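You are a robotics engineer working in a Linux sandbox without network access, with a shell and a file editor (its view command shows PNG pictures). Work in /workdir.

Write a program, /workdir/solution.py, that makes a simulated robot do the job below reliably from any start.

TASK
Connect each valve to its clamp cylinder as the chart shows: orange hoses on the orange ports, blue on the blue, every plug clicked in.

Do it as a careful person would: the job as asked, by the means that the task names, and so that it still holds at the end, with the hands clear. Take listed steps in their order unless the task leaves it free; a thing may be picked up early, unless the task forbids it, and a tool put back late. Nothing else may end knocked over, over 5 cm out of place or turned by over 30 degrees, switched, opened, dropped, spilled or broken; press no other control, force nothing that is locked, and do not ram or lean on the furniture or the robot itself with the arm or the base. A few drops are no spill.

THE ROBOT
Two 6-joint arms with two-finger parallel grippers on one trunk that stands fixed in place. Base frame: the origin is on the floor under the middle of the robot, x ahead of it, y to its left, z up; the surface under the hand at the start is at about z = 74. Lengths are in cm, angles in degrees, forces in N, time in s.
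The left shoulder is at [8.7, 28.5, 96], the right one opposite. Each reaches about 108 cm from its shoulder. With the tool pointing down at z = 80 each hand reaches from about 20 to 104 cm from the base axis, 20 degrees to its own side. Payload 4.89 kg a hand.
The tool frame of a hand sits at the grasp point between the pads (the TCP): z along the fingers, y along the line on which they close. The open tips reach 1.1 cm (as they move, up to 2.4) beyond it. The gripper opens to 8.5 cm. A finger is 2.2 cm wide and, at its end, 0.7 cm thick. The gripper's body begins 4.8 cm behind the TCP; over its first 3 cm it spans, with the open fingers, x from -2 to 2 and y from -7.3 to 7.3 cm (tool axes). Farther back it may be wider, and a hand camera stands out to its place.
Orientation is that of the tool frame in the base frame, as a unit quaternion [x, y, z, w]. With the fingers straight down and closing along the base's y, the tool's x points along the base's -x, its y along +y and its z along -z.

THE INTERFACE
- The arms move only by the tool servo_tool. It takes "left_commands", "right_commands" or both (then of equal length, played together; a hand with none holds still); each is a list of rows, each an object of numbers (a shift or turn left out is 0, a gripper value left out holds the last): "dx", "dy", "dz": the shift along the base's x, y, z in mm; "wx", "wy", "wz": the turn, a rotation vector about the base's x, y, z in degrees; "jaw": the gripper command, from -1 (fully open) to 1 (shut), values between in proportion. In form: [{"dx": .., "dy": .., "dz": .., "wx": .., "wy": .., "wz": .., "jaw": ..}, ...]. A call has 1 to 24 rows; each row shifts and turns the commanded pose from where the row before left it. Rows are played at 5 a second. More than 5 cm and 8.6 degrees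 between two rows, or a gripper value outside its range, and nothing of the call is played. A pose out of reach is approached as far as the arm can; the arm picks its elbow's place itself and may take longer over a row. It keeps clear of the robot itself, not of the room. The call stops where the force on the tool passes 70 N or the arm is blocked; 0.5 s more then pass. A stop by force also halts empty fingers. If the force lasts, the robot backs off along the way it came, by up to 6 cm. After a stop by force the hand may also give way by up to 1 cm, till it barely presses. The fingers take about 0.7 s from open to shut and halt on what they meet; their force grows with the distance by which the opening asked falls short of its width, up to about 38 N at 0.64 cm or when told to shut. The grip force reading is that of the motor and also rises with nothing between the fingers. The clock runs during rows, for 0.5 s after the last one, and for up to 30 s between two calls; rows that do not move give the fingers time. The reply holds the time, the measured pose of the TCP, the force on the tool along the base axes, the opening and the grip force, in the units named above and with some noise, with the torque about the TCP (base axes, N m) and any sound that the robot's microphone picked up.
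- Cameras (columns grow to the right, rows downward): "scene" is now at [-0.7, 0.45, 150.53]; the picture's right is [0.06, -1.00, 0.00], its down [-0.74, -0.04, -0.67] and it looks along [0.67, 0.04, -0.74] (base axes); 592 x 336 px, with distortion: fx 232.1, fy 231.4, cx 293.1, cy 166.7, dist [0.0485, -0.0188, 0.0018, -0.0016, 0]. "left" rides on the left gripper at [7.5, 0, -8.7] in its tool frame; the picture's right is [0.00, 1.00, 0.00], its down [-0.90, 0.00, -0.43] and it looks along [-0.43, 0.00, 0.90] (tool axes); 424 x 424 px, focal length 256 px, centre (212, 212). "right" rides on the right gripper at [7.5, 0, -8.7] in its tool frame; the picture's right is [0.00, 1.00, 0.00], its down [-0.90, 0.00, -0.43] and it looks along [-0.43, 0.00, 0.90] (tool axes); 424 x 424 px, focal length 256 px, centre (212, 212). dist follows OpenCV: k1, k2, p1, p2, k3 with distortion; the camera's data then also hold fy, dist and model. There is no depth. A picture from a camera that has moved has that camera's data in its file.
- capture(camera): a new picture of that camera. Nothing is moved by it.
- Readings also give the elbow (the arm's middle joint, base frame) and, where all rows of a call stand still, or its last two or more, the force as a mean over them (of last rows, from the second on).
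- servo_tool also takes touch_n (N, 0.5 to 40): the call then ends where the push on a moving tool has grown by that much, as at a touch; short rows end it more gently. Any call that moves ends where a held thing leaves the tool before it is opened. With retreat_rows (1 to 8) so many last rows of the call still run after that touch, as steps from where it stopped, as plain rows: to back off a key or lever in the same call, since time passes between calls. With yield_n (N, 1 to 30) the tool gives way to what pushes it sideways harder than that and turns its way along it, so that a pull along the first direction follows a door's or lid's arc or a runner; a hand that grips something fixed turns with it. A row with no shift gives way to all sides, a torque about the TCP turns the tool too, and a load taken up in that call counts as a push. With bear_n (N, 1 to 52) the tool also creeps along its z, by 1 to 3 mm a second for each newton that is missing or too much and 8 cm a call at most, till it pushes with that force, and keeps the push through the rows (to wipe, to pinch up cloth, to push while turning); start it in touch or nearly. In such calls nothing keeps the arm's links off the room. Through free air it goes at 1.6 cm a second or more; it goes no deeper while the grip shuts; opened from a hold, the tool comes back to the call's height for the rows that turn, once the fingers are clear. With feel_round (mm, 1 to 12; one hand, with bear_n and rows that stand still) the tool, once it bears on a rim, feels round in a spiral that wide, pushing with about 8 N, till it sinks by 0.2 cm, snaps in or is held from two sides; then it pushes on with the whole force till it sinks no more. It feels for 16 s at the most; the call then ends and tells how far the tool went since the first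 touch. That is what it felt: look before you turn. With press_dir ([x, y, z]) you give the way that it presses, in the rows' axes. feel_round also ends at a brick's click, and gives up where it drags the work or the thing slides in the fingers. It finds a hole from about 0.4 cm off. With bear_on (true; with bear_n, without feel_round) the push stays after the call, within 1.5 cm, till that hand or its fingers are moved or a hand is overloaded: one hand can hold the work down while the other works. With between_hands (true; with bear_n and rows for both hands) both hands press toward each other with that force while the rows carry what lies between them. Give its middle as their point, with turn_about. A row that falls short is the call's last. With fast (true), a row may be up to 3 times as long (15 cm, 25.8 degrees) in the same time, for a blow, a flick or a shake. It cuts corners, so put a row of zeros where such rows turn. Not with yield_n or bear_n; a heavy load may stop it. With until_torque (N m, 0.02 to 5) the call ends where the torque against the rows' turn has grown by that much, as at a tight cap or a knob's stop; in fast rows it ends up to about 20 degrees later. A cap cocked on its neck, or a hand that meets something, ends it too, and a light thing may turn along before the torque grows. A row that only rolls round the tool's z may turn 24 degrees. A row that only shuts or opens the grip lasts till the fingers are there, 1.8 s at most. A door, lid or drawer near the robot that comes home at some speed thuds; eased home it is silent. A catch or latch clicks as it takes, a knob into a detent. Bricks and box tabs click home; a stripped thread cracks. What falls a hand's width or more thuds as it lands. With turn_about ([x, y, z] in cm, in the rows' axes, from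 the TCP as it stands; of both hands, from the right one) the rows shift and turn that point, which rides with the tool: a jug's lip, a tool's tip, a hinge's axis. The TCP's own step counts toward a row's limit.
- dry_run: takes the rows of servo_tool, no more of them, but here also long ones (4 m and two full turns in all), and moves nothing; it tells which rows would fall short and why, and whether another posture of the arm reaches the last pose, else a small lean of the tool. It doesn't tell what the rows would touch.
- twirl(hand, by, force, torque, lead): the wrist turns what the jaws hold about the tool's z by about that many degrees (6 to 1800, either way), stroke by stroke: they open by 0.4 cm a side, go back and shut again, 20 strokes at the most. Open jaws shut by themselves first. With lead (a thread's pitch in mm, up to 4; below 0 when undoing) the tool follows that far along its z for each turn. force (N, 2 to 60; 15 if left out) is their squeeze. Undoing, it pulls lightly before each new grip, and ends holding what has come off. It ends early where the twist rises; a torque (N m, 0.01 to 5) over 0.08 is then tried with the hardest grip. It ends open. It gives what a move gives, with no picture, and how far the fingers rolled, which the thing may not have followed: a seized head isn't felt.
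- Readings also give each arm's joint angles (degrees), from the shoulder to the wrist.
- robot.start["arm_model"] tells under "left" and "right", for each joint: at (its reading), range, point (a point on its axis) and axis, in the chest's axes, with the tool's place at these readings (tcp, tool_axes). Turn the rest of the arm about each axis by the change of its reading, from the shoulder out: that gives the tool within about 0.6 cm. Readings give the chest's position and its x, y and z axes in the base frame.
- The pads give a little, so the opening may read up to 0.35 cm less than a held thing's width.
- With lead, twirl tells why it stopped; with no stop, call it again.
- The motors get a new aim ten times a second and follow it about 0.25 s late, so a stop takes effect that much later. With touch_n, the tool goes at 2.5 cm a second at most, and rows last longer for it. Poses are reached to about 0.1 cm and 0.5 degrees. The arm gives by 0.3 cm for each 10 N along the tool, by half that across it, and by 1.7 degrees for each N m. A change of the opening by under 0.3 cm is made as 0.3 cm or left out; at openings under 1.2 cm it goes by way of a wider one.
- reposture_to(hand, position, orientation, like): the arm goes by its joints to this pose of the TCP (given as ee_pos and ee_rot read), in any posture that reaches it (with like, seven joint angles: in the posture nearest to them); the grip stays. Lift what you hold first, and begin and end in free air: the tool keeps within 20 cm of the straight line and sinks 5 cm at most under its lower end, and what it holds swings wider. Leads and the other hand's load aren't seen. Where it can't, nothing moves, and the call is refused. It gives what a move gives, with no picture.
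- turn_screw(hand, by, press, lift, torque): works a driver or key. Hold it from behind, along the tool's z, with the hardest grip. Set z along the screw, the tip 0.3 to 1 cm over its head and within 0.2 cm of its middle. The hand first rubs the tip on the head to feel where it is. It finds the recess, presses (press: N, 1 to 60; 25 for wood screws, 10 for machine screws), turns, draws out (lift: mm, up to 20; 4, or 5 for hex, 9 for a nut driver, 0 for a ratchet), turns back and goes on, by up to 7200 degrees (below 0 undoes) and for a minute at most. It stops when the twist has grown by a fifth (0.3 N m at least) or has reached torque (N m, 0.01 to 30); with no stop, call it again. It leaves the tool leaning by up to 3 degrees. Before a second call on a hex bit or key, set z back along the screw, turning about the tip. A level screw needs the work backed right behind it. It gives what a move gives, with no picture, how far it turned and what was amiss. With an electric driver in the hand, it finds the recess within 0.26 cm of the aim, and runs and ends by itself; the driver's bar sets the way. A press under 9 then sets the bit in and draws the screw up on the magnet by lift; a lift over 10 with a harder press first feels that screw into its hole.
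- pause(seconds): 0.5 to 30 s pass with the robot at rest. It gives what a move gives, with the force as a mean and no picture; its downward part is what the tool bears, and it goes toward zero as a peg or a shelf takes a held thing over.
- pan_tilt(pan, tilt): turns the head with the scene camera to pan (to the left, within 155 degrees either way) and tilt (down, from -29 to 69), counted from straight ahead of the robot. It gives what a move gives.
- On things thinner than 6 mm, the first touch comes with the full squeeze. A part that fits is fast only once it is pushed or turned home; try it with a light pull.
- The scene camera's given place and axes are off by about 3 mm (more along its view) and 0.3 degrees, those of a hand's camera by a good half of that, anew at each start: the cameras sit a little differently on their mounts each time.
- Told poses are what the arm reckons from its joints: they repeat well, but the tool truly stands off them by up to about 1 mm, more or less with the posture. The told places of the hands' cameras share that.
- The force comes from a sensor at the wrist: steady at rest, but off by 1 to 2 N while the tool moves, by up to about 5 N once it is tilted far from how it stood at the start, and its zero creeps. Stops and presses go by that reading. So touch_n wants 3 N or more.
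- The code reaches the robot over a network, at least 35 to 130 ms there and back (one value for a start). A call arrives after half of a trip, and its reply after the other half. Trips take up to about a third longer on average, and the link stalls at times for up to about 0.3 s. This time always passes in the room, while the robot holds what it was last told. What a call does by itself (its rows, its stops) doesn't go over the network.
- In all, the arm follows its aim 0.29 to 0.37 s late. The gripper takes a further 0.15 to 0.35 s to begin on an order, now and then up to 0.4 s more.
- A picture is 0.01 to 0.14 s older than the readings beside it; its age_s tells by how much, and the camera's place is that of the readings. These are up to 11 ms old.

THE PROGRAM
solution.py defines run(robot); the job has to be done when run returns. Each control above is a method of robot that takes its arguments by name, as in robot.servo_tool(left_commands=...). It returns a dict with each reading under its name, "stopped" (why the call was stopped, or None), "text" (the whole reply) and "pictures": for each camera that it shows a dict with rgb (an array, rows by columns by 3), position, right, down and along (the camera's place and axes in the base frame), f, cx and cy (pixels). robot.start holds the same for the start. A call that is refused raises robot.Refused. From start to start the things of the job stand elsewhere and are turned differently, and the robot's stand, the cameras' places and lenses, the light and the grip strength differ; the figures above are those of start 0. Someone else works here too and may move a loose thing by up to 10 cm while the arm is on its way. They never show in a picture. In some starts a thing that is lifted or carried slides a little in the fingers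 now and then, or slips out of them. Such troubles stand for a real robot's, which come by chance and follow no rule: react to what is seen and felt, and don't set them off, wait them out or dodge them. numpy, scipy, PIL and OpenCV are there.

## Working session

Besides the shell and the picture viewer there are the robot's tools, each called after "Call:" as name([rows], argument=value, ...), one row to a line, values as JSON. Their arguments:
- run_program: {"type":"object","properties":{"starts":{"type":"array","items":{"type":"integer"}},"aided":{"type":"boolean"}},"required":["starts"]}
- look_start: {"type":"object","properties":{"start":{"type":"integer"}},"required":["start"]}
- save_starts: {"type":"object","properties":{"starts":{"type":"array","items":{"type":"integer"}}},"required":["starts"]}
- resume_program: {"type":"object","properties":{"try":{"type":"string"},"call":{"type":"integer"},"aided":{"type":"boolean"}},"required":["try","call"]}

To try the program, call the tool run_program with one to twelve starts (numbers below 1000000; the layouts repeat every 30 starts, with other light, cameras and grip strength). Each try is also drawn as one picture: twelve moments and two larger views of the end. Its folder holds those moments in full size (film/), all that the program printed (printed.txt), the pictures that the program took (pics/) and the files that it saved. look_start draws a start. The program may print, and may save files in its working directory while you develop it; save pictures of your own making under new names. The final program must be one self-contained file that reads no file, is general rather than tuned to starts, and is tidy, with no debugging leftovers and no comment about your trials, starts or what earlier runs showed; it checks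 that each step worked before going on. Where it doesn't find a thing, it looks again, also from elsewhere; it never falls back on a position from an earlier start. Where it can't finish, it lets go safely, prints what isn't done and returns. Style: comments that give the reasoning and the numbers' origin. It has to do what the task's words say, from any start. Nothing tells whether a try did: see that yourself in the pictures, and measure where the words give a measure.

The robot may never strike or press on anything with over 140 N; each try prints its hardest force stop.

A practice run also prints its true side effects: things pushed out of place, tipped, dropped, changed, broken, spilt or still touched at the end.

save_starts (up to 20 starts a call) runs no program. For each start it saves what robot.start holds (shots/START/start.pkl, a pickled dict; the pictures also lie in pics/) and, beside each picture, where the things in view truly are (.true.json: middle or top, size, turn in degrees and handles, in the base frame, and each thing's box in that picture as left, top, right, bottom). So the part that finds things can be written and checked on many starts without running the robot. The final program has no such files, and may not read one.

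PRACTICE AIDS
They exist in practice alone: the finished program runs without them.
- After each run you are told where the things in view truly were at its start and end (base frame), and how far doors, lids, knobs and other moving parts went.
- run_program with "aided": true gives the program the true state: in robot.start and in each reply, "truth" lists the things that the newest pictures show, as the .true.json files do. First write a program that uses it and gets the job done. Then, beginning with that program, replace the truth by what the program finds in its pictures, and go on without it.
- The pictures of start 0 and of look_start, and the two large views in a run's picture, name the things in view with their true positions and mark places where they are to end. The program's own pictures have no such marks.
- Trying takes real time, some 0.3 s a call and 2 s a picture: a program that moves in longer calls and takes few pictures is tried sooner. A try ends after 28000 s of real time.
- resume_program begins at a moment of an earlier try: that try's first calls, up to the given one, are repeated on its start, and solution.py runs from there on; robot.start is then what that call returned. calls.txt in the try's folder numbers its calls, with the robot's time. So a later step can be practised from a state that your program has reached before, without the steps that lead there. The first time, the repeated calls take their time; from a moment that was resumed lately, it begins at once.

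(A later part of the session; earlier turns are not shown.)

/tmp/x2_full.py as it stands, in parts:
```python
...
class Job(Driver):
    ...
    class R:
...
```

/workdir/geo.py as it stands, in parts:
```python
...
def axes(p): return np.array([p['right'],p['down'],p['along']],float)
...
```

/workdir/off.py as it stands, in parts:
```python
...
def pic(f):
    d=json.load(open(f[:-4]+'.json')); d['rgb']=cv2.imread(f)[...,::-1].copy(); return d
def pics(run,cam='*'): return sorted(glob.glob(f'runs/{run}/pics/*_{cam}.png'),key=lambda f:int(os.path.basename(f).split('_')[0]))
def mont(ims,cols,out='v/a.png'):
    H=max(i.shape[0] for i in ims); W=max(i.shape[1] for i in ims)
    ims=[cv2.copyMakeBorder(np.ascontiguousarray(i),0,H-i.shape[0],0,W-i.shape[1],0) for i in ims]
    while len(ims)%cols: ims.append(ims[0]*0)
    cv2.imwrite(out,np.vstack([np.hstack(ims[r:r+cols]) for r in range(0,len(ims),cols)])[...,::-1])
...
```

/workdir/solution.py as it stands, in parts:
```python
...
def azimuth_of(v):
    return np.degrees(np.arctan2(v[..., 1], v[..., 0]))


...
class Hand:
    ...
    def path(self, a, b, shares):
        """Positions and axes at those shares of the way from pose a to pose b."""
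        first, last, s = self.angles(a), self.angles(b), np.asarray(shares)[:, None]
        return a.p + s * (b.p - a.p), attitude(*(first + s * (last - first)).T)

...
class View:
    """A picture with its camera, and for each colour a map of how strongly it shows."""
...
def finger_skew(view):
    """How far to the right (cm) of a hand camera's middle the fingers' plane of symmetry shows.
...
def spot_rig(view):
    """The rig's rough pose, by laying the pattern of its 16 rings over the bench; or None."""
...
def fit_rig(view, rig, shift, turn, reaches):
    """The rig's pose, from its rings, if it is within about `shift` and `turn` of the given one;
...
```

```bash
cd /workdir && sed -n 1290,1660p solution.py; ls runs/050_start113; head -c 1500 runs/050_start113/calls.txt
```

```text
            return
        self.colour, self.tried_layouts = item.colour, []
        self.tried_grasps.append((item.plug.centre, grasp.style))
        self.loose = [other for other in self.loose
                      if other.colour != item.colour or np.linalg.norm(other.plug.centre - item.plug.centre) > 6]
        way_in = 4 * grasp.side @ pose_for(grasp.grip, item.plug, grasp.side).R
        self.take(hand, item.plug, 2.0, grasp.grip, grasp.side, way_in, grasp.opening)
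        hand.turn, hand.sure = 90 * item.side, grasp.sure and self.flat_grip_holds
        for pose in way_out:
            self.move({hand: pose})

    def free_places(self, hand):
        """Places along the rig's x to lay a hose down at that hand's side, the freest first."""
        def crowding(x):
            place = self.room.at(x, 32 * hand.side, TABLE)
            return sum(np.exp(-np.linalg.norm(item.plug.behind(7) - place) / 5) for item in self.loose)

        return sorted(range(-36, 0, 4), key=crowding)

    def set_down(self, hand):
        """Lays the hose down, drawn out so that it lies open. It will be picked up by its other
        plug, which may suit better."""
        for x, heading in product(self.free_places(hand), (-90, 90)):
            plug = Plug(self.room.at(x, 25 * hand.side, TABLE + 1.6), toward(heading * hand.side))
            pose = pose_for(hand.grip, plug, UP)
            route = [self.front(hand, hand.grip, AIRING), pose.shifted(26 * UP - 14 * plug.axis), pose]
            if self.room.can_go({hand: route}) and self.would_reach(hand, *route):
                for pose in route:
                    self.move({hand: pose}, step=3.0)
                self.tried_grasps.append((plug.centre, None))
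                self.let_go([hand], 4.0)
                return self.go_home([hand])
        raise Trouble("there is no place to lay the hose down")

    # ------------------------------------------------------------ from hand to hand
    def layouts(self, holder, turn, ends):
        last_bearing = azimuth_of(PORTS[ends[self.left].port] - PORTS[ends[self.right].port])
        last_bearing = 90 + wrap(last_bearing - 90)
        for across, taker_turn in product(range(180, -1, -45), (0, 90, -90, 45, -45)):
            # `across` leads from the right hand's plug to the left hand's.
            bearing = across if holder is self.right else across + 180
            leans = {holder: (bearing + turn) % 360, self.other(holder): (bearing + taker_turn) % 360}
            if 180 <= leans[self.right] <= 315 and 45 <= leans[self.left] <= 180:
                twist = sum(ends[hand].lean - leans[hand] for hand in self.hands) - 2 * (last_bearing - across)
                awkward = sum((wrap(leans[hand] - 112 * hand.side) / 90) ** 2 for hand in self.hands)
                yield Layout(leans[holder], bearing, leans[self.other(holder)], (twist / 150) ** 2 + awkward)

    def spread(self, poses, grips):
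        """The plugs of those poses upright over the arches' height, drawn 15 cm apart so that the hands can turn."""
        left, right = (grips[hand].carried_by(poses[hand]).tip * (1, 1, 0) for hand in self.hands)
        return {hand: upright(grips[hand], (left + right) / 2 + 7.5 * hand.side * unit(left - right) + ARCH_TOP * UP,
                              lean_of(poses[hand])) for hand in self.hands}

    def ways_in(self, ends, grips):
        """The hands' poses over the arches, where they turn in, and over the ports."""
        return [{hand: upright(grip, self.room.way_in(ends[hand])[stage], self.room.yaw + ends[hand].lean)
                 for hand, grip in grips.items()} for stage in range(3)]

    def plan_hand_over(self, holder):
        """Settles where the hose is to go. Gives a layout, the moves that lead to it, and the free
        plug's place; or None if the arms have no room for any."""
        taker, hang = self.other(holder), holder.hang
        now = {hand: self.pose(hand) for hand in self.hands}
        grips, fresh = {hand: hand.grip for hand in self.hands}, dict.fromkeys(self.hands, HANGING_GRIP)
        tried = [layout.taker_lean for layout in self.tried_layouts]
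        options = [(cost + layout.cost + 2 * tried.count(layout.taker_lean), ends, layout)
                   for cost, hose, ends in self.destinations() if hose % 2 == self.colour
                   for layout in self.layouts(holder, holder.turn, ends)]
        for _, ends, layout in sorted(options, key=lambda option: option[0]):
            for rise, x, y in product((0, 5), (FRONT, FRONT + 4, FRONT - 4), (0, 6, -6)):
                # However the hose hangs, its free plug is taken at the usual height.
                height = CARRY + rise + USUAL_HANG.centre[2] - hang.centre[2]
                tip = self.room.at(x, y, height) - hang.centre[0] / 2 * toward(layout.bearing)
                free = hang.carried_by(Pose(standing(tip).centre, yawed(layout.bearing)))
                side = toward(layout.taker_lean)
                held, taking = upright(holder.grip, tip, layout.holder_lean), pose_for(HANGING_GRIP, free, side)
                if taker.grip is None:
                    moves, leaving = [{holder: held, taker: now[taker]}], now[taker]
                else:
                    there = {holder: held, taker: pose_for(taker.grip, free, side)}
                    moves, leaving = [self.spread(there, grips), there], there[taker].backed(8)
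                taken = {holder: upright(HANGING_GRIP, tip, layout.holder_lean), taker: taking}
                onward = [taken, self.spread(taken, fresh), self.ways_in(ends, fresh)[0]]
                if (self.room.can_go({holder: [held], taker: [leaving, taking.backed(12), taking]})
                        and all(self.room.can_go({hand: [poses[hand] for poses in route] for hand in self.hands})
                                for route in ([now] + moves, onward))):
                    self.ends = ends
                    return layout, moves, free
        return None

    def find_hang(self, holder):
        """A hose that has kinked or twisted hangs its own way: it is held high and looked at from three sides."""
        taker, views, tip = self.other(holder), [], self.room.at(FRONT, 6 * holder.side, AIRING)
        self.move({holder: upright(holder.grip, tip, 90 * holder.side)}, step=3.0)
        held = self.held(holder)
        for azimuth in 90 * taker.side + np.array([0, -20, 20]):
            # From level with the held plug, all that hangs lower is in the free half of the picture.
            pose = camera_pose(held.centre + 34 * toward(azimuth), azimuth, 58)
            if self.can_reach(taker, self.pose(taker), pose):
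                self.move({taker: pose})
                views.append(self.look(taker))
        self.go_home([taker])
        for plug in plugs_in_space(views, self.colour, held.centre - 10 * UP):
            offset = plug.centre - held.centre
            # One that has stuck beside the holder's fingers can't be taken.
            if np.linalg.norm(offset) > 6 and np.linalg.norm(offset[:2]) < 16 and plug.centre[2] > TABLE + 3:
                bearing = azimuth_of(offset)
                holder.turn = lean_of(self.pose(holder)) - bearing
                holder.hang = plug.seen_from(Pose(held.centre, yawed(bearing)))
                return True
        return False

    def hand_over(self, holder):
        """The other hand takes the plug that hangs free. If it holds that plug badly, it first lets go of it."""
        taker = self.other(holder)
        plan = len(self.tried_layouts) < 4 and (holder.hang or self.find_hang(holder)) and self.plan_hand_over(holder)
        if not plan:
            return self.free_hands()
        layout, moves, free = plan
        self.tried_layouts.append(layout)
        for goals in moves:
            self.move(goals)
        if taker.grip is not None:
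            self.let_go([taker], 4.0)
        try:
            self.take(taker, free, 6.0, HANGING_GRIP, toward(layout.taker_lean), (0, 0, -5), 4.0)
        except NotSeen:
            holder.hang = None
            raise
        taker.turn, taker.sure = layout.taker_lean - layout.bearing - 180, True
        self.tried_layouts = []

    # ------------------------------------------------------------ onto the ports
    def press(self, hand, rows, **options):
        """Plays rows that press down. Unless they are stopped, the arm stays sprung, by 0.33 mm for
        each newton. That is eased to 6 N, which is more than the sensor's error, so that it never pulls."""
        if not self.play({hand: rows}, **options):
            self.play({hand: [{"dz": 0.33 * (float(self.reading(hand, "wrist_force")[2]) - 6)}]})

    def find_hole(self, hand, port, lean):
        """Feels for the hole with a push that can't shift the plug in the pads, which hold from 30 N up.
        The tip stops level with the port's top on the rim, and at least 0.6 lower at the seal."""
        for along, across in PROBES:
            aim = port + along * toward(lean) + across * toward(lean + 90)
            self.move({hand: upright(hand.grip, aim + 0.5 * UP, lean)}, step=1.0)
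            self.press(hand, [{"dz": -1.7}] * 20, touch_n=19)
            if self.held(hand).tip[2] < port[2] - 0.3:
                return True
            self.lift_out(hand, port)
        return False

    def push_home(self, hand):
        """Tells whether the plug has clicked. That takes about 22 N, and hoses that lean on the gripper
        up to 6 N more. A plug that jams, as it may if it stands a little askew, is rocked about its
        tip by 3 degrees each way under that push."""
        rocking = [{axis: turn} for axis in ("wx", "wy") for turn in (1.5, 1.5, -1.5, -1.5, -1.5, -1.5, 1.5, 1.5)]
        about_tip = (self.pose(hand).R @ hand.grip.tip).tolist()
        for rows, options in (([{"dz": -1.7}] * 24, {"touch_n": 30}),
                              (rocking, {"bear_n": 31, "press_dir": [0, 0, -1], "turn_about": about_tip})):
            if self.heard(*CLICK):
                return True
            self.press(hand, rows, **options)
        return self.heard(*CLICK)

    def lift_out(self, hand, port):
        """Straight up, till the tip is clear of the port. A latched or jammed plug springs the arm first."""
        for _ in range(3):
            if self.held(hand).tip[2] < port[2] + 0.5:
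                self.move_toward({hand: self.pose(hand).shifted((port[2] + 1 - self.held(hand).tip[2]) * UP)}, step=0.5)

    def find_port(self, hand, index):
        """The port as this hand's camera sees it from close by. The same camera has measured the
        plug, so that its errors, and the arm's, fall out."""
        rig, seen = fit_rig(self.look(hand), self.room.rig, 0.2, 0.05, (5, 3, 2))
        return (rig if seen[index] > 0.3 else self.room.rig).place(PORTS[index])

    def plug_in(self, hand, end, port):
        self.heard(*CLICK)           # forgets any earlier click
        if self.find_hole(hand, port, self.room.yaw + end.lean) and self.push_home(hand):
            self.room.seated.add(end.port)
            # The latch has 0.2 of play, so the plug is left pressed to the bottom of it.
            return self.press(hand, [{}] * 3, bear_n=18, press_dir=[0, 0, -1])
        # Either the plug has shifted in the fingers or a hose is in the way; the next try allows for both.
        hand.sure = self.flat_grip_holds = False
        self.failed_ends.append((hand, end))
        raise Trouble("the plug did not click in")

    def connect(self):
        grips = {hand: hand.grip for hand in self.hands}
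        high, entry, over = self.ways_in(self.ends, grips)
        self.at_ports, self.inspected = True, False
        try:
            self.move(self.spread({hand: self.pose(hand) for hand in self.hands}, grips))
            self.move(high)
            self.move(entry, step=2.5)
            if any(end.run for end in self.ends.values()):
                self.move(over, step=1.5)
        except Blocked:
            self.failed_ends += self.ends.items()
            raise
        ports = {hand: self.find_port(hand, end.port) for hand, end in self.ends.items()}
        # The shallower grip is the likelier to need changing, which is easier while no plug is in.
        for hand in sorted(self.hands, key=lambda hand: hand.grip.centre[0]):
            self.plug_in(hand, self.ends[hand], ports[hand])
        self.tried_grasps, self.failed_ends, self.at_ports = [], [], False
        self.let_go(self.hands, 2.7)
        self.go_home(self.hands)

    # ------------------------------------------------------------ checking and mending
    def inspect(self, popped):
        """Looks at the rig from all round. A hose that passes in front of a port may mislead one
        view, so it takes two to show that a port is open, or that a plug is in its place."""
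        opened, seated = np.zeros((2, 16))
        for hand, azimuths in ((self.left, (160, 130, 95, 180)), (self.right, (200, 230, 265, 185))):
            for azimuth in azimuths:
                pose = camera_pose(self.room.at(-8, 0, TABLE + 33) + 23 * toward(self.room.yaw + azimuth),
                                   self.room.yaw + azimuth, 26)
                if self.can_reach(hand, self.pose(hand), pose):
                    self.move({hand: pose})
                    view = self.look(hand)
                    # From this far the camera's errors come to 0.4 cm, so the rings are found anew in each view.
                    ports = fit_rig(view, self.room.rig, 0.3, 0.1, (5, 3, 2))[0].place(PORTS)
                    opened += [shows_open(view, port) for port in ports]
                    seated += [shows_seated(view, index % 2, port) for index, port in enumerate(ports)]
            self.go_home([hand])
        self.room.seated = {port for port in self.room.seated if opened[port] < 2}
        # A latch only lets go with a pop; without one, a plug that isn't seen in its place is merely hidden.
        doubtful = {port for port in self.room.seated if popped and seated[port] < 2}
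        self.room.seated -= doubtful
        self.inspected = not doubtful
        for port in doubtful:
            self.feel_for(port)

    def reach_for(self, port, rise):
        """Brings open fingers round a port's plug, `rise` over the usual grip, the way a gripper leaves."""
        ways = [(cost, hand, end) for hand in self.hands for end, cost
                in zip(self.order.ends[hand, port], self.order.costs(hand, port, self.done(), self.failed_ends))]
        _, hand, end = min(ways, key=lambda way: way[0])
        self.failed_ends.append((hand, end))
        pose = upright(HANGING_GRIP, self.room.way_in(end)[-1] + rise * UP, self.room.yaw + end.lean)
        self.move({hand: pose.backed(24)}, jaw=3.2)
        self.move({hand: pose.backed(5)}, step=2.0)
        self.move({hand: pose}, step=0.4, touch_n=12)
        return hand, end

    def feel_for(self, port):
        """A plug that is still in its port, latched or not, is pressed home."""
        hand, _ = self.reach_for(port, UNLATCHED)
        self.open_to([hand], 0)
        if self.reading(hand, "finger_gap") > 2 * SLEEVE_RADIUS - 0.3:
            self.press(hand, [{"dz": -1.7}] * 24, touch_n=30)
            self.room.seated.add(port)
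        self.let_go([hand], 2.7)
        self.go_home([hand])

    def unplug(self, port):
        """Takes a hose that has lost one port by the plug that is still in, to put it on afresh."""
        hand, end = self.reach_for(port, 0)
        self.shut(hand)
        hand.grip, hand.hang, hand.sure = HANGING_GRIP, None, True
        self.colour, self.ends, self.tried_layouts, self.at_ports = port % 2, {hand: end}, [], True
        self.recover()

    def recover(self):
        """Brings the hands to where a next step can begin: empty ones home, the others clear of the rig."""
        # A hose that has left one hand but is fast at that end can't be carried off by the other.
        tied = self.at_ports and any(hand.grip is None and end.port in self.room.seated
                                     for hand, end in self.ends.items())
        empty = [hand for hand in self.hands
                 if (hand.grip is None or tied) and np.linalg.norm(self.pose(hand).p - self.home(hand).p) > 2]
        if empty:
            self.let_go(empty, 3.2)
            self.go_home(empty)
        if self.at_ports and self.holders():
            self.leave_ports(self.holders())
        self.at_ports = False

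    def leave_ports(self, holders):
        """Pulls out what has been plugged in and goes back the way it came."""
        for hand in holders:
            self.lift_out(hand, self.room.port(self.ends[hand].port))
            self.room.seated.discard(self.ends[hand].port)
        for goals in self.ways_in(self.ends, {hand: hand.grip for hand in holders})[::-1]:
            if any(goal.p[2] > self.pose(hand).p[2] for hand, goal in goals.items()):
                self.move_toward(goals, step=2.0)
        if len(holders) == 1:
            # The free plug hangs lower and has to clear the arches too.
            self.move_toward({holders[0]: self.pose(holders[0]).shifted(14 * UP)}, step=2.0)
            self.move({holders[0]: self.front(holders[0], holders[0].grip, ARCH_TOP + 14)}, step=3.0)
        elif all(hand.sure for hand in holders):
            self.left.sure = False       # handing over anew also plans the way anew

    def free_hands(self):
        """Lays down the hose in hand."""
        holders = self.holders()
        if len(holders) == 2:
            for z in (ARCH_TOP, TABLE + 1.5):
                self.move({hand: upright(hand.grip, self.room.at(FRONT, 9 * hand.side, z), 90 * hand.side)
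                           for hand in holders})
            self.let_go(holders, 4.0)
            self.go_home(holders)
        elif holders:
            self.set_down(holders[0])

    # ------------------------------------------------------------ step by step
    def step(self):
        holders, done = self.holders(), self.done()
        unsure = [hand for hand in holders if not hand.sure]
        half_on = self.room.seated.difference(*(self.order.ports[hose] for hose in done))
        if len(holders) == 1:
            self.hand_over(holders[0])
        elif unsure:
            self.hand_over(self.other(unsure[0]))
        elif holders:
            self.connect()
        elif self.heard("pop"):
            self.inspect(popped=True)
        elif len(done) == 8:
            self.inspect(popped=False)
        elif half_on:
            self.unplug(min(half_on))
        else:
            self.pick()

    def work(self):
        """Each step is chosen from what the hands hold and what is on the rig, so after any trouble the
        job goes on from there. Steps that end well but lead nowhere are counted too."""
        most, troubles, steps, orderly = 0, 0, 0, True
        while troubles < PATIENCE and steps < 4 * PATIENCE:
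            if orderly and self.inspected and len(self.done()) == 8:
                break
            try:
                if orderly:
                    self.step()
                else:
                    self.recover()
                orderly = True
            except Trouble as trouble:
                print(f"Trouble: {trouble}")
                troubles, orderly = troubles + 1, False
            steps += 1
            if len(self.done()) > most:
                most, troubles, steps = len(self.done()), 0, 0


def run(robot):
    job = Job(robot)
    try:
        job.find_rig()
        job.find_links()
    except Trouble as trouble:
        print(f"No hose is connected: {trouble}")
        return
    job.work()
    try:
        job.recover()
        job.free_hands()
    except Trouble as trouble:
        print(f"Trouble: {trouble}")
        for hand in job.hands:
            hand.grip = None
        job.open_to(job.hands, 4.0)
    missing = [f"{COLOUR_NAMES[valve % 2]} V{valve // 2 + 1} to C{cylinder // 2 - 3}"
               for valve, cylinder in job.order.ports if valve not in job.done()]
    print("Not connected: " + ", ".join(missing) if missing else "All eight hoses are on, every plug clicked in.")
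calls.txt
film
film.png
pics
printed.txt
solution.py
1 4.5 s servo_tool
2 7.8 s servo_tool
3 7.9 s capture
4 9.3 s servo_tool
5 12.3 s servo_tool
6 15.5 s servo_tool
7 15.7 s capture
8 21.5 s servo_tool
9 21.6 s capture
10 36.0 s servo_tool
11 36.2 s capture
12 36.4 s capture
13 37.1 s dry_run
14 37.2 s dry_run
15 40.5 s servo_tool
16 40.6 s capture
17 40.8 s dry_run
18 42.4 s servo_tool
19 42.6 s capture
20 42.9 s dry_run
21 44.1 s servo_tool
22 46.7 s servo_tool
23 48.3 s servo_tool
24 49.9 s servo_tool
25 53.3 s servo_tool
26 56.8 s servo_tool
27 61.0 s servo_tool
28 63.6 s servo_tool
29 63.7 s dry_run
30 68.2 s servo_tool
31 72.6 s servo_tool
32 72.8 s capture
33 73.0 s dry_run
34 74.7 s servo_tool
35 74.8 s capture
36 75.1 s dry_run
37 76.3 s servo_tool
38 79.5 s servo_tool
39 81.1 s servo_tool
40 83.5 s servo_tool
41 86.9 s servo_tool
42 90.0 s servo_tool
43 90.1 s capture
44 90.3 s capture
45 91.9 s servo_tool
46 95.8 s servo_tool
47 99.2 s servo_tool
48 100.6 s servo_tool
49 101.8 s servo_tool
50 103.4 s servo_tool
51 106.4 s servo_tool
52 108.0 s servo_tool
53 109.2 s servo_tool
54 112.3 s servo_tool
55 113.7 s servo_tool
56 114.9 s servo_tool
57 118.0 s servo_tool
58 119.6 s servo_tool
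59 120.8 s servo_tool
60 123.9 s servo_tool
61 125.5 s servo_tool
62 126.7 s servo_tool
63 129.8 s servo_tool
64 131.4 s servo_tool
65 132.8 s servo_tool
66 135.8 s servo_tool
67 137.4 s servo_tool
68 138.6 s servo_tool
69 141.6 s servo_tool
70 143.2 s servo_tool
71 145.6 s servo_tool
72 146.8 s servo_tool
73 150.4 s servo_tool
74 153.4
```

```bash
cd /workdir && cat off.py && cat src/y_debug.py && cat mkres.py && cat src/z_resume.py && ls runs/050_start113/pics | head -50 && ls runs/050_start113/pics | wc -l
```

```text
import json,glob,cv2,numpy as np,importlib,sys,os,re
np.set_printoptions(precision=2,suppress=True,linewidth=170)
def pic(f):
    d=json.load(open(f[:-4]+'.json')); d['rgb']=cv2.imread(f)[...,::-1].copy(); return d
def pics(run,cam='*'): return sorted(glob.glob(f'runs/{run}/pics/*_{cam}.png'),key=lambda f:int(os.path.basename(f).split('_')[0]))
def mont(ims,cols,out='v/a.png'):
    H=max(i.shape[0] for i in ims); W=max(i.shape[1] for i in ims)
    ims=[cv2.copyMakeBorder(np.ascontiguousarray(i),0,H-i.shape[0],0,W-i.shape[1],0) for i in ims]
    while len(ims)%cols: ims.append(ims[0]*0)
    cv2.imwrite(out,np.vstack([np.hstack(ims[r:r+cols]) for r in range(0,len(ims),cols)])[...,::-1])
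S=[29,7,16,12,27,9,8,6,3,15,25,10]
RIG=np.round(np.load('rigs.npy')[:,:2]/5)*5
def overlay(so,v,c,q,half=60,k=4):
    m=v.project(q.centre).round().astype(int); im=cv2.getRectSubPix(v.rgb.astype(np.uint8),(2*half+1,2*half+1),(float(m[0]),float(m[1]))); im=cv2.resize(im,None,fx=k,fy=k,interpolation=cv2.INTER_CUBIC)
    for p in list(v.project(so.sleeve_outline(q,c,v)[1]))+[v.project(q.tip)]:
        cv2.circle(im,tuple(((p-m+half+.5)*k-.5).round().astype(int).tolist()),1,(0,255,0),-1)
    return im
def pics_at(run,t0,t1=None):
    t1=t0+.6 if t1 is None else t1
    caps=[l.split() for l in open(f'runs/{run}/calls.txt') if 'capture' in l]
    fs=pics(run)
    fs=fs[len(fs)-len(caps):]
    return [f for f,c in zip(fs,caps) if t0-.6<=float(c[1])<=t1]


# ======== debugging layer
import json as _json, traceback as _tb, time as _time
np.set_printoptions(precision=2, suppress=True, linewidth=200)
_LOG = []
_J = [None]
_TRUTH = [None]
def _log(*a):
    j = _J[0]
    _LOG.append("%6.1f " % (j.now.get("time_s", 0) if j else 0) + " ".join(map(str, a)))
    open("log.txt", "a").write(_LOG[-1] + "\n")
def _fmt(x):
    if isinstance(x, Hand): return x.name
    if isinstance(x, View): return "view"
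    if isinstance(x, dict): return "{" + ",".join(_fmt(k) + ":" + _fmt(v) for k, v in x.items()) + "}"
    if isinstance(x, Loose): return "Loose(%s,%d,side%d,w%d,x%d)" % (_fmt(x.plug), x.colour, x.side, x.whole, x.crosses)
    if isinstance(x, Grasp): return "Grasp(%.1f,slant%d,%s,%.1f)" % (x.cost, round(np.degrees(np.arcsin(x.grip.axis[0]))), x.grip.centre, x.opening)
    if isinstance(x, Pick): return "Pick(%.1f,%s)" % (x.cost, ",".join(map(_fmt, x[1:4])))
    if isinstance(x, list) and x and isinstance(x[0], (Pose, dict, View)): return "[%d]" % len(x)
    if isinstance(x, Pose): return "P" + str(x.p)
    if isinstance(x, Plug): return "Plug%s%s" % (x.centre, x.axis)
    if isinstance(x, (tuple, list)): return "(" + ",".join(map(_fmt, x)) + ")"
    if isinstance(x, (float, np.floating)): return "%.2f" % x
    return str(x)
def _trace(name, args=True, res=False):
    if not hasattr(Job, name): return
    f = getattr(Job, name)
    def g(self, *a, **k):
        _J[0] = self
        _log(name, _fmt(a) if args else "")
        try:
            r = f(self, *a, **k)
        except Trouble as e:
            if not getattr(e, "_told", 0): _log("  TROUBLE in", name, ":", e); e._told = 1
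            raise
        if res: _log("  ->", _fmt(r))
        return r
    setattr(Job, name, g)
for _n in ("pick", "hand_over", "connect", "let_go", "recover", "set_down", "take", "unplug", "free_hands"): _trace(_n, False)
_pi0 = Job.plug_in
def _pi(self, hand, end, port):
    _log("plug_in", hand.name, _fmt(end), "port off", self.room.rig.local(port) - PORTS[end.port])
    _pi0(self, hand, end, port)
    F = np.array([toward(end.lean), toward(end.lean + 90), UP]).T
    _log("  SEAT", hand.name, "slant%d" % round(np.degrees(np.arcsin(hand.grip.axis[0]))), (self.held(hand).tip - port) @ F)
Job.plug_in = _pi
_trace("plug_in", False)
for _n in ("search", "plan_hand_over", "draw_out"): _trace(_n, False, True)
_fh0 = Job.find_hang
def _fh(self, holder):
    r = _fh0(self, holder); _log("find_hang", r, _fmt(holder.hang), "turn %.0f" % holder.turn, _true_free(self, holder)); return r
Job.find_hang = _fh
def _things():
    t = _TRUTH[0]
    return [] if not t else t["things"] if isinstance(t, dict) else t
def _true_free(self, holder):
    h = self.held(holder); c = h.centre + 0.7 * h.axis
    ps = sorted((np.array(t["centre"]) - c for t in _things() if COLOUR_NAMES[self.colour] + " hose plug" in t["name"]), key=np.linalg.norm)
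    return "true plugs rel " + " ".join(str(p.round(1)) for p in ps[:2])
_pic0 = Driver.picture
def _pic(self, camera):
    r = self.robot.capture(camera=camera)
    _TRUTH[0] = r.get("truth")
    return View(r["pictures"][camera])
Driver.picture = _pic
def _true_err(self, hand):
    if not _TRUTH[0] or hand.grip is None: return ""
    h = self.held(hand); c = h.centre + 0.7 * h.axis
    ps = [np.array(t["centre"]) for t in (_TRUTH[0]["things"] if isinstance(_TRUTH[0], dict) else _TRUTH[0]) if "plug" in t["name"]]
    if not ps: return ""
    p = min(ps, key=lambda p: np.linalg.norm(p - c))
    F = frame(h.axis, self.pose(hand).R[:, 0])
    return "true(out,y,along)=%s" % ((p - c) @ F)
_tk0 = Job.take
def _tk(self, hand, guess, *a):
    _tk0(self, hand, guess, *a)
    _log("  grip", hand.name, _fmt(hand.grip), "gap %.2f %.0fN" % (self.reading(hand, "finger_gap"), self.reading(hand, "grip_force")), "off", self.held(hand).centre - guess.centre, "axis", self.held(hand).axis)
Job.take = _tk
_fp0 = Job.find_port
def _fp(self, hand, i):
    r = _fp0(self, hand, i); _log("  hover", hand.name, "F", self.reading(hand, "wrist_force"), _true_err(self, hand)); return r
Job.find_port = _fp
_mv0 = Driver.move
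def _mv(self, goals, *a, **k):
    try: return _mv0(self, goals, *a, **k)
    except Blocked as e:
        if "touch_n" not in k: _log("  BLOCKED", {h.name: (g.p - self.pose(h).p).round(1).tolist() for h, g in goals.items()}, " ".join(self.now.get("text", "").split())[:330])
        raise
Driver.move = _mv
_st0 = Job.step
class _Stop(Exception): pass
_LIMIT = 3000
def _st(self):
    if self.now.get("time_s", 0) > _LIMIT: raise _Stop("time")
    return _st0(self)
Job.step = _st
_in0 = Job.inspect
_SEEN = []
_so0, _sd0 = shows_open, shows_seated
def shows_open(*a): r = _so0(*a); _SEEN.append(r); return r
def shows_seated(*a): r = _sd0(*a); _SEEN.append(r); return r
def _in(self, popped):
    before = set(self.room.seated); _log("inspect", popped); _SEEN.clear()
    try: _in0(self, popped)
    finally: _log("  INSPECT unseen", before - self.room.seated, *np.reshape(_SEEN, (-1, 2, 16)).sum(0))
for _n in ("feel_for",): _trace(_n, True)
Job.inspect = _in
_play0 = Driver.play
def _play(self, rows, **o):
    r = _play0(self, rows, **o)
    if r or o or self.now.get("heard"):
        for h in rows:
            _log("   play", h.name, o if len(str(o)) < 70 else list(o), "|", r and r.replace(": the force on the tool changed by as much as was asked; the commanded pose now lies on the row's line, as far along as the tool got", " touch"), "|", self.now.get("heard") or "", "F", self.reading(h, "wrist_force"),
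                 "tip %s" % self.room.rig.local(self.held(h).tip) if h.grip is not None else "tcp %s" % self.pose(h).p)
    return r
Driver.play = _play
_run0 = run
def run(robot):
    try:
        _run0(robot)
    except Exception as e:
        _log(_tb.format_exc()); print("EXC", repr(e))
        for c in ("scene", "left", "right"): robot.capture(camera=c)
    print("done", len(_J[0].done()), "sounds", _J[0].sounds)
_trace("duck_out", True, True)
# mkres.py RUN TIME NHOSES -> src/z_resume.py ; prints the call number
from off import *
import pickle
from solution import *
run,t,n=sys.argv[1],float(sys.argv[2]),int(sys.argv[3]); s=int(run.split('start')[1])
calls=[l.split() for l in open(f'runs/{run}/calls.txt') if l.split()[0].rstrip(':').isdigit()]
call=[c for c in calls if float(c[1])<=t+.05 and 'servo' in ' '.join(c)][-1]; print(call[:4])
st=pickle.load(open(f'shots/{s}/start.pkl','rb')) if os.path.exists(f'shots/{s}') else None
sh={};rigs=[]
for h in('right','left'):
    v=View(pic(pics(run,h)[1])); k=finger_skew(v); v.position-=k*v.axes[0]; r=fit_rig(v,spot_rig(v),.5,1,(5,3,2))[0]; sh[h]=[float(-k),0,float(r.p[2]-79)]; rigs.append(np.r_[r.p[:2],79,azimuth_of(r.R[:,0])])
rig=np.mean(rigs,0); links,m=read_chart(View(pic(pics(run,'left')[2])),rig_pose(*rig))
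seated=set(); last=None
for l in open(f'runs/{run}/log.txt'):
    w=l.split()
    try:
        if float(w[0])>t: break
    except Exception: continue
    if w[1]=='connect': cur=set()
    if w[1]=='plug_in' and len(w)>3: last=int(w[3][1:].split(',')[0])
    if w[1]=='SEAT':
        cur.add(last)
        if len(cur)==2: seated|=cur
print(sorted(seated),rig,sh)
open('src/z_resume.py','w').write(f'''
false=False
_ST={json.dumps({k:st[k] for k in ("arm_model","chest position")})}
def run(robot):
    global _LIMIT
    _LIMIT=robot.start["time_s"]+700
    robot.start.update(robot.pause(seconds=0.5)); robot.start.update(_ST)
    j=Job(robot); _J[0]=j
    j.room=Room(rig_pose(*{rig.tolist()})); j.room.chart=({m}-21,{m}+21); j.order=Order(j.room,j.hands,{tuple(map(int,links))}); j.room.seated={seated or 'set()'}
    for h in j.hands: h.lens_shift=np.array({sh}[h.name])
    goal=len(j.done())+{n}; s0=j.step
    def step():
        if len(j.done())>=goal and goal<8: raise _Stop("enough")
        s0()
    j.step=step
    try: j.work()
    except Exception as e: _log(_tb.format_exc()); print("EXC",repr(e))
    print("done",len(j.done()))
''')

false=False
_ST={"arm_model": {"left": {"at": [1.54, 16.17, 0.0, 86.83, 103.01, 89.98, 1.55], "range": [[-170.0, 170.0], [-95.0, 112.0], [0.0, 0.0], [2.0, 164.0], [-66.0, 273.0], [-170.0, 170.0], [-175.0, 175.0]], "point": [[6.0, 42.0, 0.0], [5.63, 28.2, 0.0], [5.63, 28.2, 0.0], [17.81, 40.98, 40.82], [56.0, 39.95, 32.0], [55.65, 27.26, 32.0], [65.65, 26.98, 22.0]], "axis": [[0.0, 0.0, -1.0], [0.027, 0.9996, 0.0], [0.0, 0.0, 0.0], [0.027, 0.9996, 0.0], [-0.027, -0.9996, 0.0], [0.9996, -0.027, 0.0002], [-0.0002, 0.0003, 1.0]], "slides": [false, false, false, false, false, false, false], "tcp": [65.65, 26.98, 7.8], "tool_axes": [[-1.0, 0.0, -0.0002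], [0.0, 1.0, -0.0003], [0.0002, -0.0003, -1.0]]}, "right": {"at": [7.79, 13.65, 0.0, 88.68, 102.29, 90.0, 7.78], "range": [[-170.0, 170.0], [-95.0, 112.0], [0.0, 0.0], [2.0, 164.0], [-66.0, 273.0], [-170.0, 170.0], [-175.0, 175.0]], "point": [[6.0, -42.0, 0.0], [4.13, -28.33, 0.0], [4.13, -28.33, 0.0], [15.84, -39.95, 41.3], [53.79, -34.76, 32.93], [52.06, -22.17, 32.93], [61.97, -20.82, 22.92]], "axis": [[0.0, 0.0, 1.0], [-0.1356, 0.9908, 0.0], [0.0, 0.0, 0.0], [-0.1356, 0.9908, 0.0], [0.1356, -0.9908, 0.0], [-0.9908, -0.1356, 0.0006], [-0.0006, -0.0001, -1.0]], "slides": [false, false, false, false, false, false, false], "tcp": [61.96, -20.82, 8.72], "tool_axes": [[-1.0, -0.0002, 0.0006], [-0.0002, 1.0, -0.0001], [-0.0006, -0.0001, -1.0]]}}, "chest position": [0.0, -0.01, 96.01]}
def run(robot):
    global _LIMIT
    _LIMIT=robot.start["time_s"]+700
    robot.start.update(robot.pause(seconds=0.5)); robot.start.update(_ST)
    j=Job(robot); _J[0]=j
    j.room=Room(rig_pose(*[74.88852331972748, -0.11238618043808671, 79.0, -0.10225088031095586])); j.room.chart=(3.4453125-21,3.4453125+21); j.order=Order(j.room,j.hands,(2, 0, 3, 1)); j.room.seated={0, 1, 2, 3, 4, 5, 8, 9, 12, 13, 14, 15}
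    for h in j.hands: h.lens_shift=np.array({'right': [-0.025144377276811698, 0, -0.02090616989626426], 'left': [-0.18805114811180623, 0, 0.06441890292843766]}[h.name])
    goal=len(j.done())+2; s0=j.step
    def step():
        if len(j.done())>=goal and goal<8: raise _Stop("enough")
        s0()
    j.step=step
    try: j.work()
    except Exception as e: _log(_tb.format_exc()); print("EXC",repr(e))
    print("done",len(j.done()))
000_left.json
000_left.png
000_right.json
000_right.png
000_scene.json
000_scene.png
004_right.json
004_right.png
009_left.json
009_left.png
012_left.json
012_left.png
015_left.json
015_left.png
016_right.json
016_right.png
020_left.json
020_left.png
024_left.json
024_left.png
041_right.json
041_right.png
045_right.json
045_right.png
055_left.json
055_left.png
056_right.json
056_right.png
1026_right.json
1026_right.png
1029_right.json
1029_right.png
102_right.json
102_right.png
1039_left.json
1039_left.png
1040_right.json
1040_right.png
105_right.json
105_right.png
1067_left.json
1067_left.png
1070_left.json
1070_left.png
1073_left.json
1073_left.png
1076_left.json
1076_left.png
1080_right.json
1080_right.png
392
```

```bash
cd /workdir && cat > u1.py <<'E'
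from off import *
from solution import *
for run in sorted(glob.glob('runs/050_*'))+sorted(glob.glob('runs/046_*'))+sorted(glob.glob('runs/037_*')):
    run=os.path.basename(run); out=[]
    for h in('right','left'):
        v=View(pic(pics(run,h)[1])); k=finger_skew(v); v.position-=k*v.axes[0]; r,seen=fit_rig(v,spot_rig(v),.5,1,(5,3,2))
        ks=[finger_skew(View(pic(f))) for f in pics(run,h)[:1]+pics(run,h)[2:3]]
        t=np.round(r.p[:2]/5)*5
        out.append("%s skew %5.2f (%5.2f %5.2f) rig err %5.2f %5.2f %5.2f yaw %5.2f"%(h[0],k,*ks,*(r.p[:2]-t),r.p[2]-79,azimuth_of(r.R[:,0])))
    n=open(f'runs/{run}/printed.txt').read().count('click in\n')
    print(run[4:].ljust(8),' | '.join(out),n)
run='050_start113'
mont([cv2.resize(pic(f)['rgb'],None,fx=1,fy=1) for f in pics(run)[3:15]],4)
print([os.path.basename(f) for f in pics(run)[3:15]])
E
python u1.py
```

```text
start103 r skew -0.02 (-0.03 -0.03) rig err -0.00 -0.09  0.17 yaw -0.08 | l skew -0.18 (-0.20 -0.20) rig err  0.03  0.29  0.42 yaw  0.10 0
start109 r skew -0.09 (-0.09 -0.09) rig err -0.13  0.23  0.22 yaw  0.10 | l skew  0.00 ( 0.00  0.00) rig err -0.05  0.01  0.19 yaw -0.22 1
start111 r skew  0.00 ( 0.00  0.01) rig err -0.07 -0.01  0.07 yaw -0.06 | l skew  0.03 ( 0.04  0.04) rig err -0.11 -0.12 -0.09 yaw  0.01 2
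start113 r skew -0.18 ( 0.39  0.39) rig err  0.46  0.00  0.05 yaw -0.04 | l skew  0.01 ( 0.02  0.02) rig err -0.07  0.05  0.02 yaw  0.06 33
start114 r skew -0.04 (-0.04 -0.04) rig err -0.11 -0.13 -0.07 yaw  0.05 | l skew  0.07 ( 0.07  0.08) rig err -0.12 -0.09  0.12 yaw -0.03 0
start116 r skew  0.01 ( 0.01  0.01) rig err -0.16 -0.05  0.15 yaw  0.12 | l skew -0.04 (-0.05 -0.06) rig err -0.11 -0.07  0.18 yaw -0.26 1
start117 r skew -0.26 (-0.27 -0.26) rig err -0.15  0.05 -0.07 yaw  0.22 | l skew -0.22 (-0.21 -0.22) rig err -0.32 -0.07 -0.35 yaw -0.03 0
start118 r skew  0.13 ( 0.13  0.13) rig err -0.12  0.10  0.17 yaw -0.06 | l skew  0.08 ( 0.09  0.08) rig err -0.06  0.09 -0.42 yaw -0.08 0
start119 r skew -0.04 (-0.04 -0.04) rig err -0.07  0.09  0.31 yaw -0.07 | l skew  0.11 ( 0.11  0.11) rig err -0.19  0.24 -0.15 yaw  0.08 0
start124 r skew -0.14 (-0.13 -0.12) rig err  0.01  0.02 -0.15 yaw -0.22 | l skew  0.23 ( 0.27  0.27) rig err  0.04  0.08  0.06 yaw  0.13 1
start125 r skew -0.07 (-0.07 -0.07) rig err -0.10 -0.15  0.30 yaw  0.00 | l skew -0.13 (-0.12 -0.12) rig err -0.19 -0.03 -0.11 yaw  0.11 0
start128 r skew  0.02 ( 0.03  0.03) rig err -0.17  0.29 -0.00 yaw  0.01 | l skew -0.32 (-0.30 -0.31) rig err -0.33 -0.07  0.06 yaw -0.14 0
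start75  r skew -0.11 (-0.11 -0.11) rig err -0.10 -0.13 -0.06 yaw -0.13 | l skew  0.34 ( 0.35  0.35) rig err -0.08 -0.21  0.04 yaw -0.09 0
start76  r skew  0.01 ( 0.00  0.00) rig err -0.13 -0.21  0.24 yaw -0.21 | l skew  0.11 ( 0.10  0.10) rig err -0.03  0.07  0.10 yaw -0.02 0
start77  r skew -0.04 (-0.04 -0.04) rig err -0.07 -0.06  0.05 yaw  0.01 | l skew -0.03 (-0.02 -0.03) rig err -0.06 -0.05  0.08 yaw -0.11 1
start78  r skew -0.20 (-0.21 -0.21) rig err -0.07  0.21 -0.06 yaw  0.12 | l skew  0.10 ( 0.11  0.11) rig err -0.02  0.05 -0.06 yaw  0.00 0
start81  r skew -0.07 (-0.07 -0.07) rig err -0.08 -0.26 -0.23 yaw -0.18 | l skew -0.03 (-0.02 -0.02) rig err -0.05  0.06 -0.18 yaw -0.06 0
start83  r skew -0.04 (-0.03 -0.03) rig err -0.18  0.12 -0.20 yaw  0.15 | l skew  0.09 ( 0.08  0.08) rig err -0.17 -0.21  0.01 yaw -0.12 1
start85  r skew -0.22 (-0.24 -0.24) rig err -0.10  0.10 -0.09 yaw  0.04 | l skew -0.09 (-0.08 -0.08) rig err -0.16 -0.09 -0.17 yaw  0.09 0
start87  r skew  0.09 ( 0.09  0.09) rig err -0.10  0.13  0.05 yaw  0.05 | l skew  0.19 ( 0.18  0.18) rig err -0.11 -0.21  0.19 yaw -0.27 0
start88  r skew  0.03 ( 0.03  0.03) rig err -0.08  0.05 -0.02 yaw -0.28 | l skew  0.19 ( 0.20  0.20) rig err -0.15 -0.28  0.06 yaw  0.07 0
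start89  r skew -0.03 (-0.02 -0.02) rig err -0.12 -0.22  0.33 yaw  0.05 | l skew  0.07 ( 0.07  0.07) rig err -0.20 -0.07  0.10 yaw -0.10 0
start94  r skew -0.26 (-0.29 -0.28) rig err -0.13 -0.28 -0.14 yaw -0.13 | l skew  0.08 ( 0.07  0.07) rig err -0.13 -0.05 -0.06 yaw -0.13 1
start98  r skew -0.02 (-0.03 -0.03) rig err -0.05  0.03  0.21 yaw -0.09 | l skew  0.11 ( 0.12  0.12) rig err -0.02  0.36 -0.05 yaw  0.20 1
start60  r skew  0.13 ( 0.14  0.14) rig err -0.08 -0.10  0.24 yaw -0.01 | l skew  0.25 ( 0.25  0.25) rig err -0.11  0.15 -0.02 yaw  0.11 0
start61  r skew -0.06 (-0.05 -0.05) rig err -0.03 -0.03  0.39 yaw -0.02 | l skew -0.12 (-0.12 -0.12) rig err -0.12 -0.01  0.04 yaw -0.11 0
start63  r skew -0.13 (-0.14 -0.14) rig err -0.08 -0.06 -0.22 yaw -0.03 | l skew -0.03 (-0.02 -0.02) rig err -0.13 -0.22  0.14 yaw -0.16 0
start64  r skew  0.12 ( 0.12  0.12) rig err -0.11 -0.13  0.02 yaw -0.02 | l skew  0.02 ( 0.02  0.03) rig err  0.02  0.10  0.13 yaw  0.22 1
start65  r skew -0.15 (-0.14 -0.15) rig err -0.08 -0.06  0.12 yaw -0.16 | l skew -0.24 (-0.24 -0.24) rig err -0.07  0.14 -0.35 yaw  0.02 0
start66  r skew -0.05 (-0.04 -0.04) rig err -0.19 -0.02  0.10 yaw  0.18 | l skew  0.07 ( 0.08  0.08) rig err -0.03 -0.09  0.37 yaw  0.19 1
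start67  r skew -0.09 (-0.09 -0.09) rig err -0.14 -0.15 -0.03 yaw -0.16 | l skew  0.03 ( 0.04  0.04) rig err -0.19 -0.22  0.21 yaw -0.06 0
start68  r skew  0.03 ( 0.04  0.04) rig err -0.12  0.02  0.20 yaw -0.10 | l skew -0.05 (-0.05 -0.05) rig err -0.15 -0.04  0.23 yaw -0.03 1
start69  r skew  0.06 ( 0.07  0.07) rig err -0.24  0.14 -0.18 yaw  0.14 | l skew -0.16 (-0.16 -0.16) rig err -0.15  0.06 -0.14 yaw  0.17 0
start70  r skew  0.23 ( 0.23  0.23) rig err -0.08 -0.05 -0.12 yaw  0.06 | l skew -0.04 (-0.04 -0.04) rig err -0.19 -0.04 -0.09 yaw  0.07 0
start73  r skew  0.16 ( 0.17  0.17) rig err -0.14  0.14 -0.15 yaw  0.09 | l skew  0.04 ( 0.04  0.04) rig err -0.10 -0.00  0.38 yaw -0.07 1
start74  r skew -0.21 (-0.21 -0.20) rig err -0.03  0.14 -0.17 yaw -0.16 | l skew -0.09 (-0.08 -0.08) rig err -0.16  0.11 -0.04 yaw -0.08 0
['004_right.png', '009_left.png', '012_left.png', '015_left.png', '016_right.png', '020_left.png', '024_left.png', '041_right.png', '045_right.png', '055_left.png', '056_right.png', '102_right.png']
```

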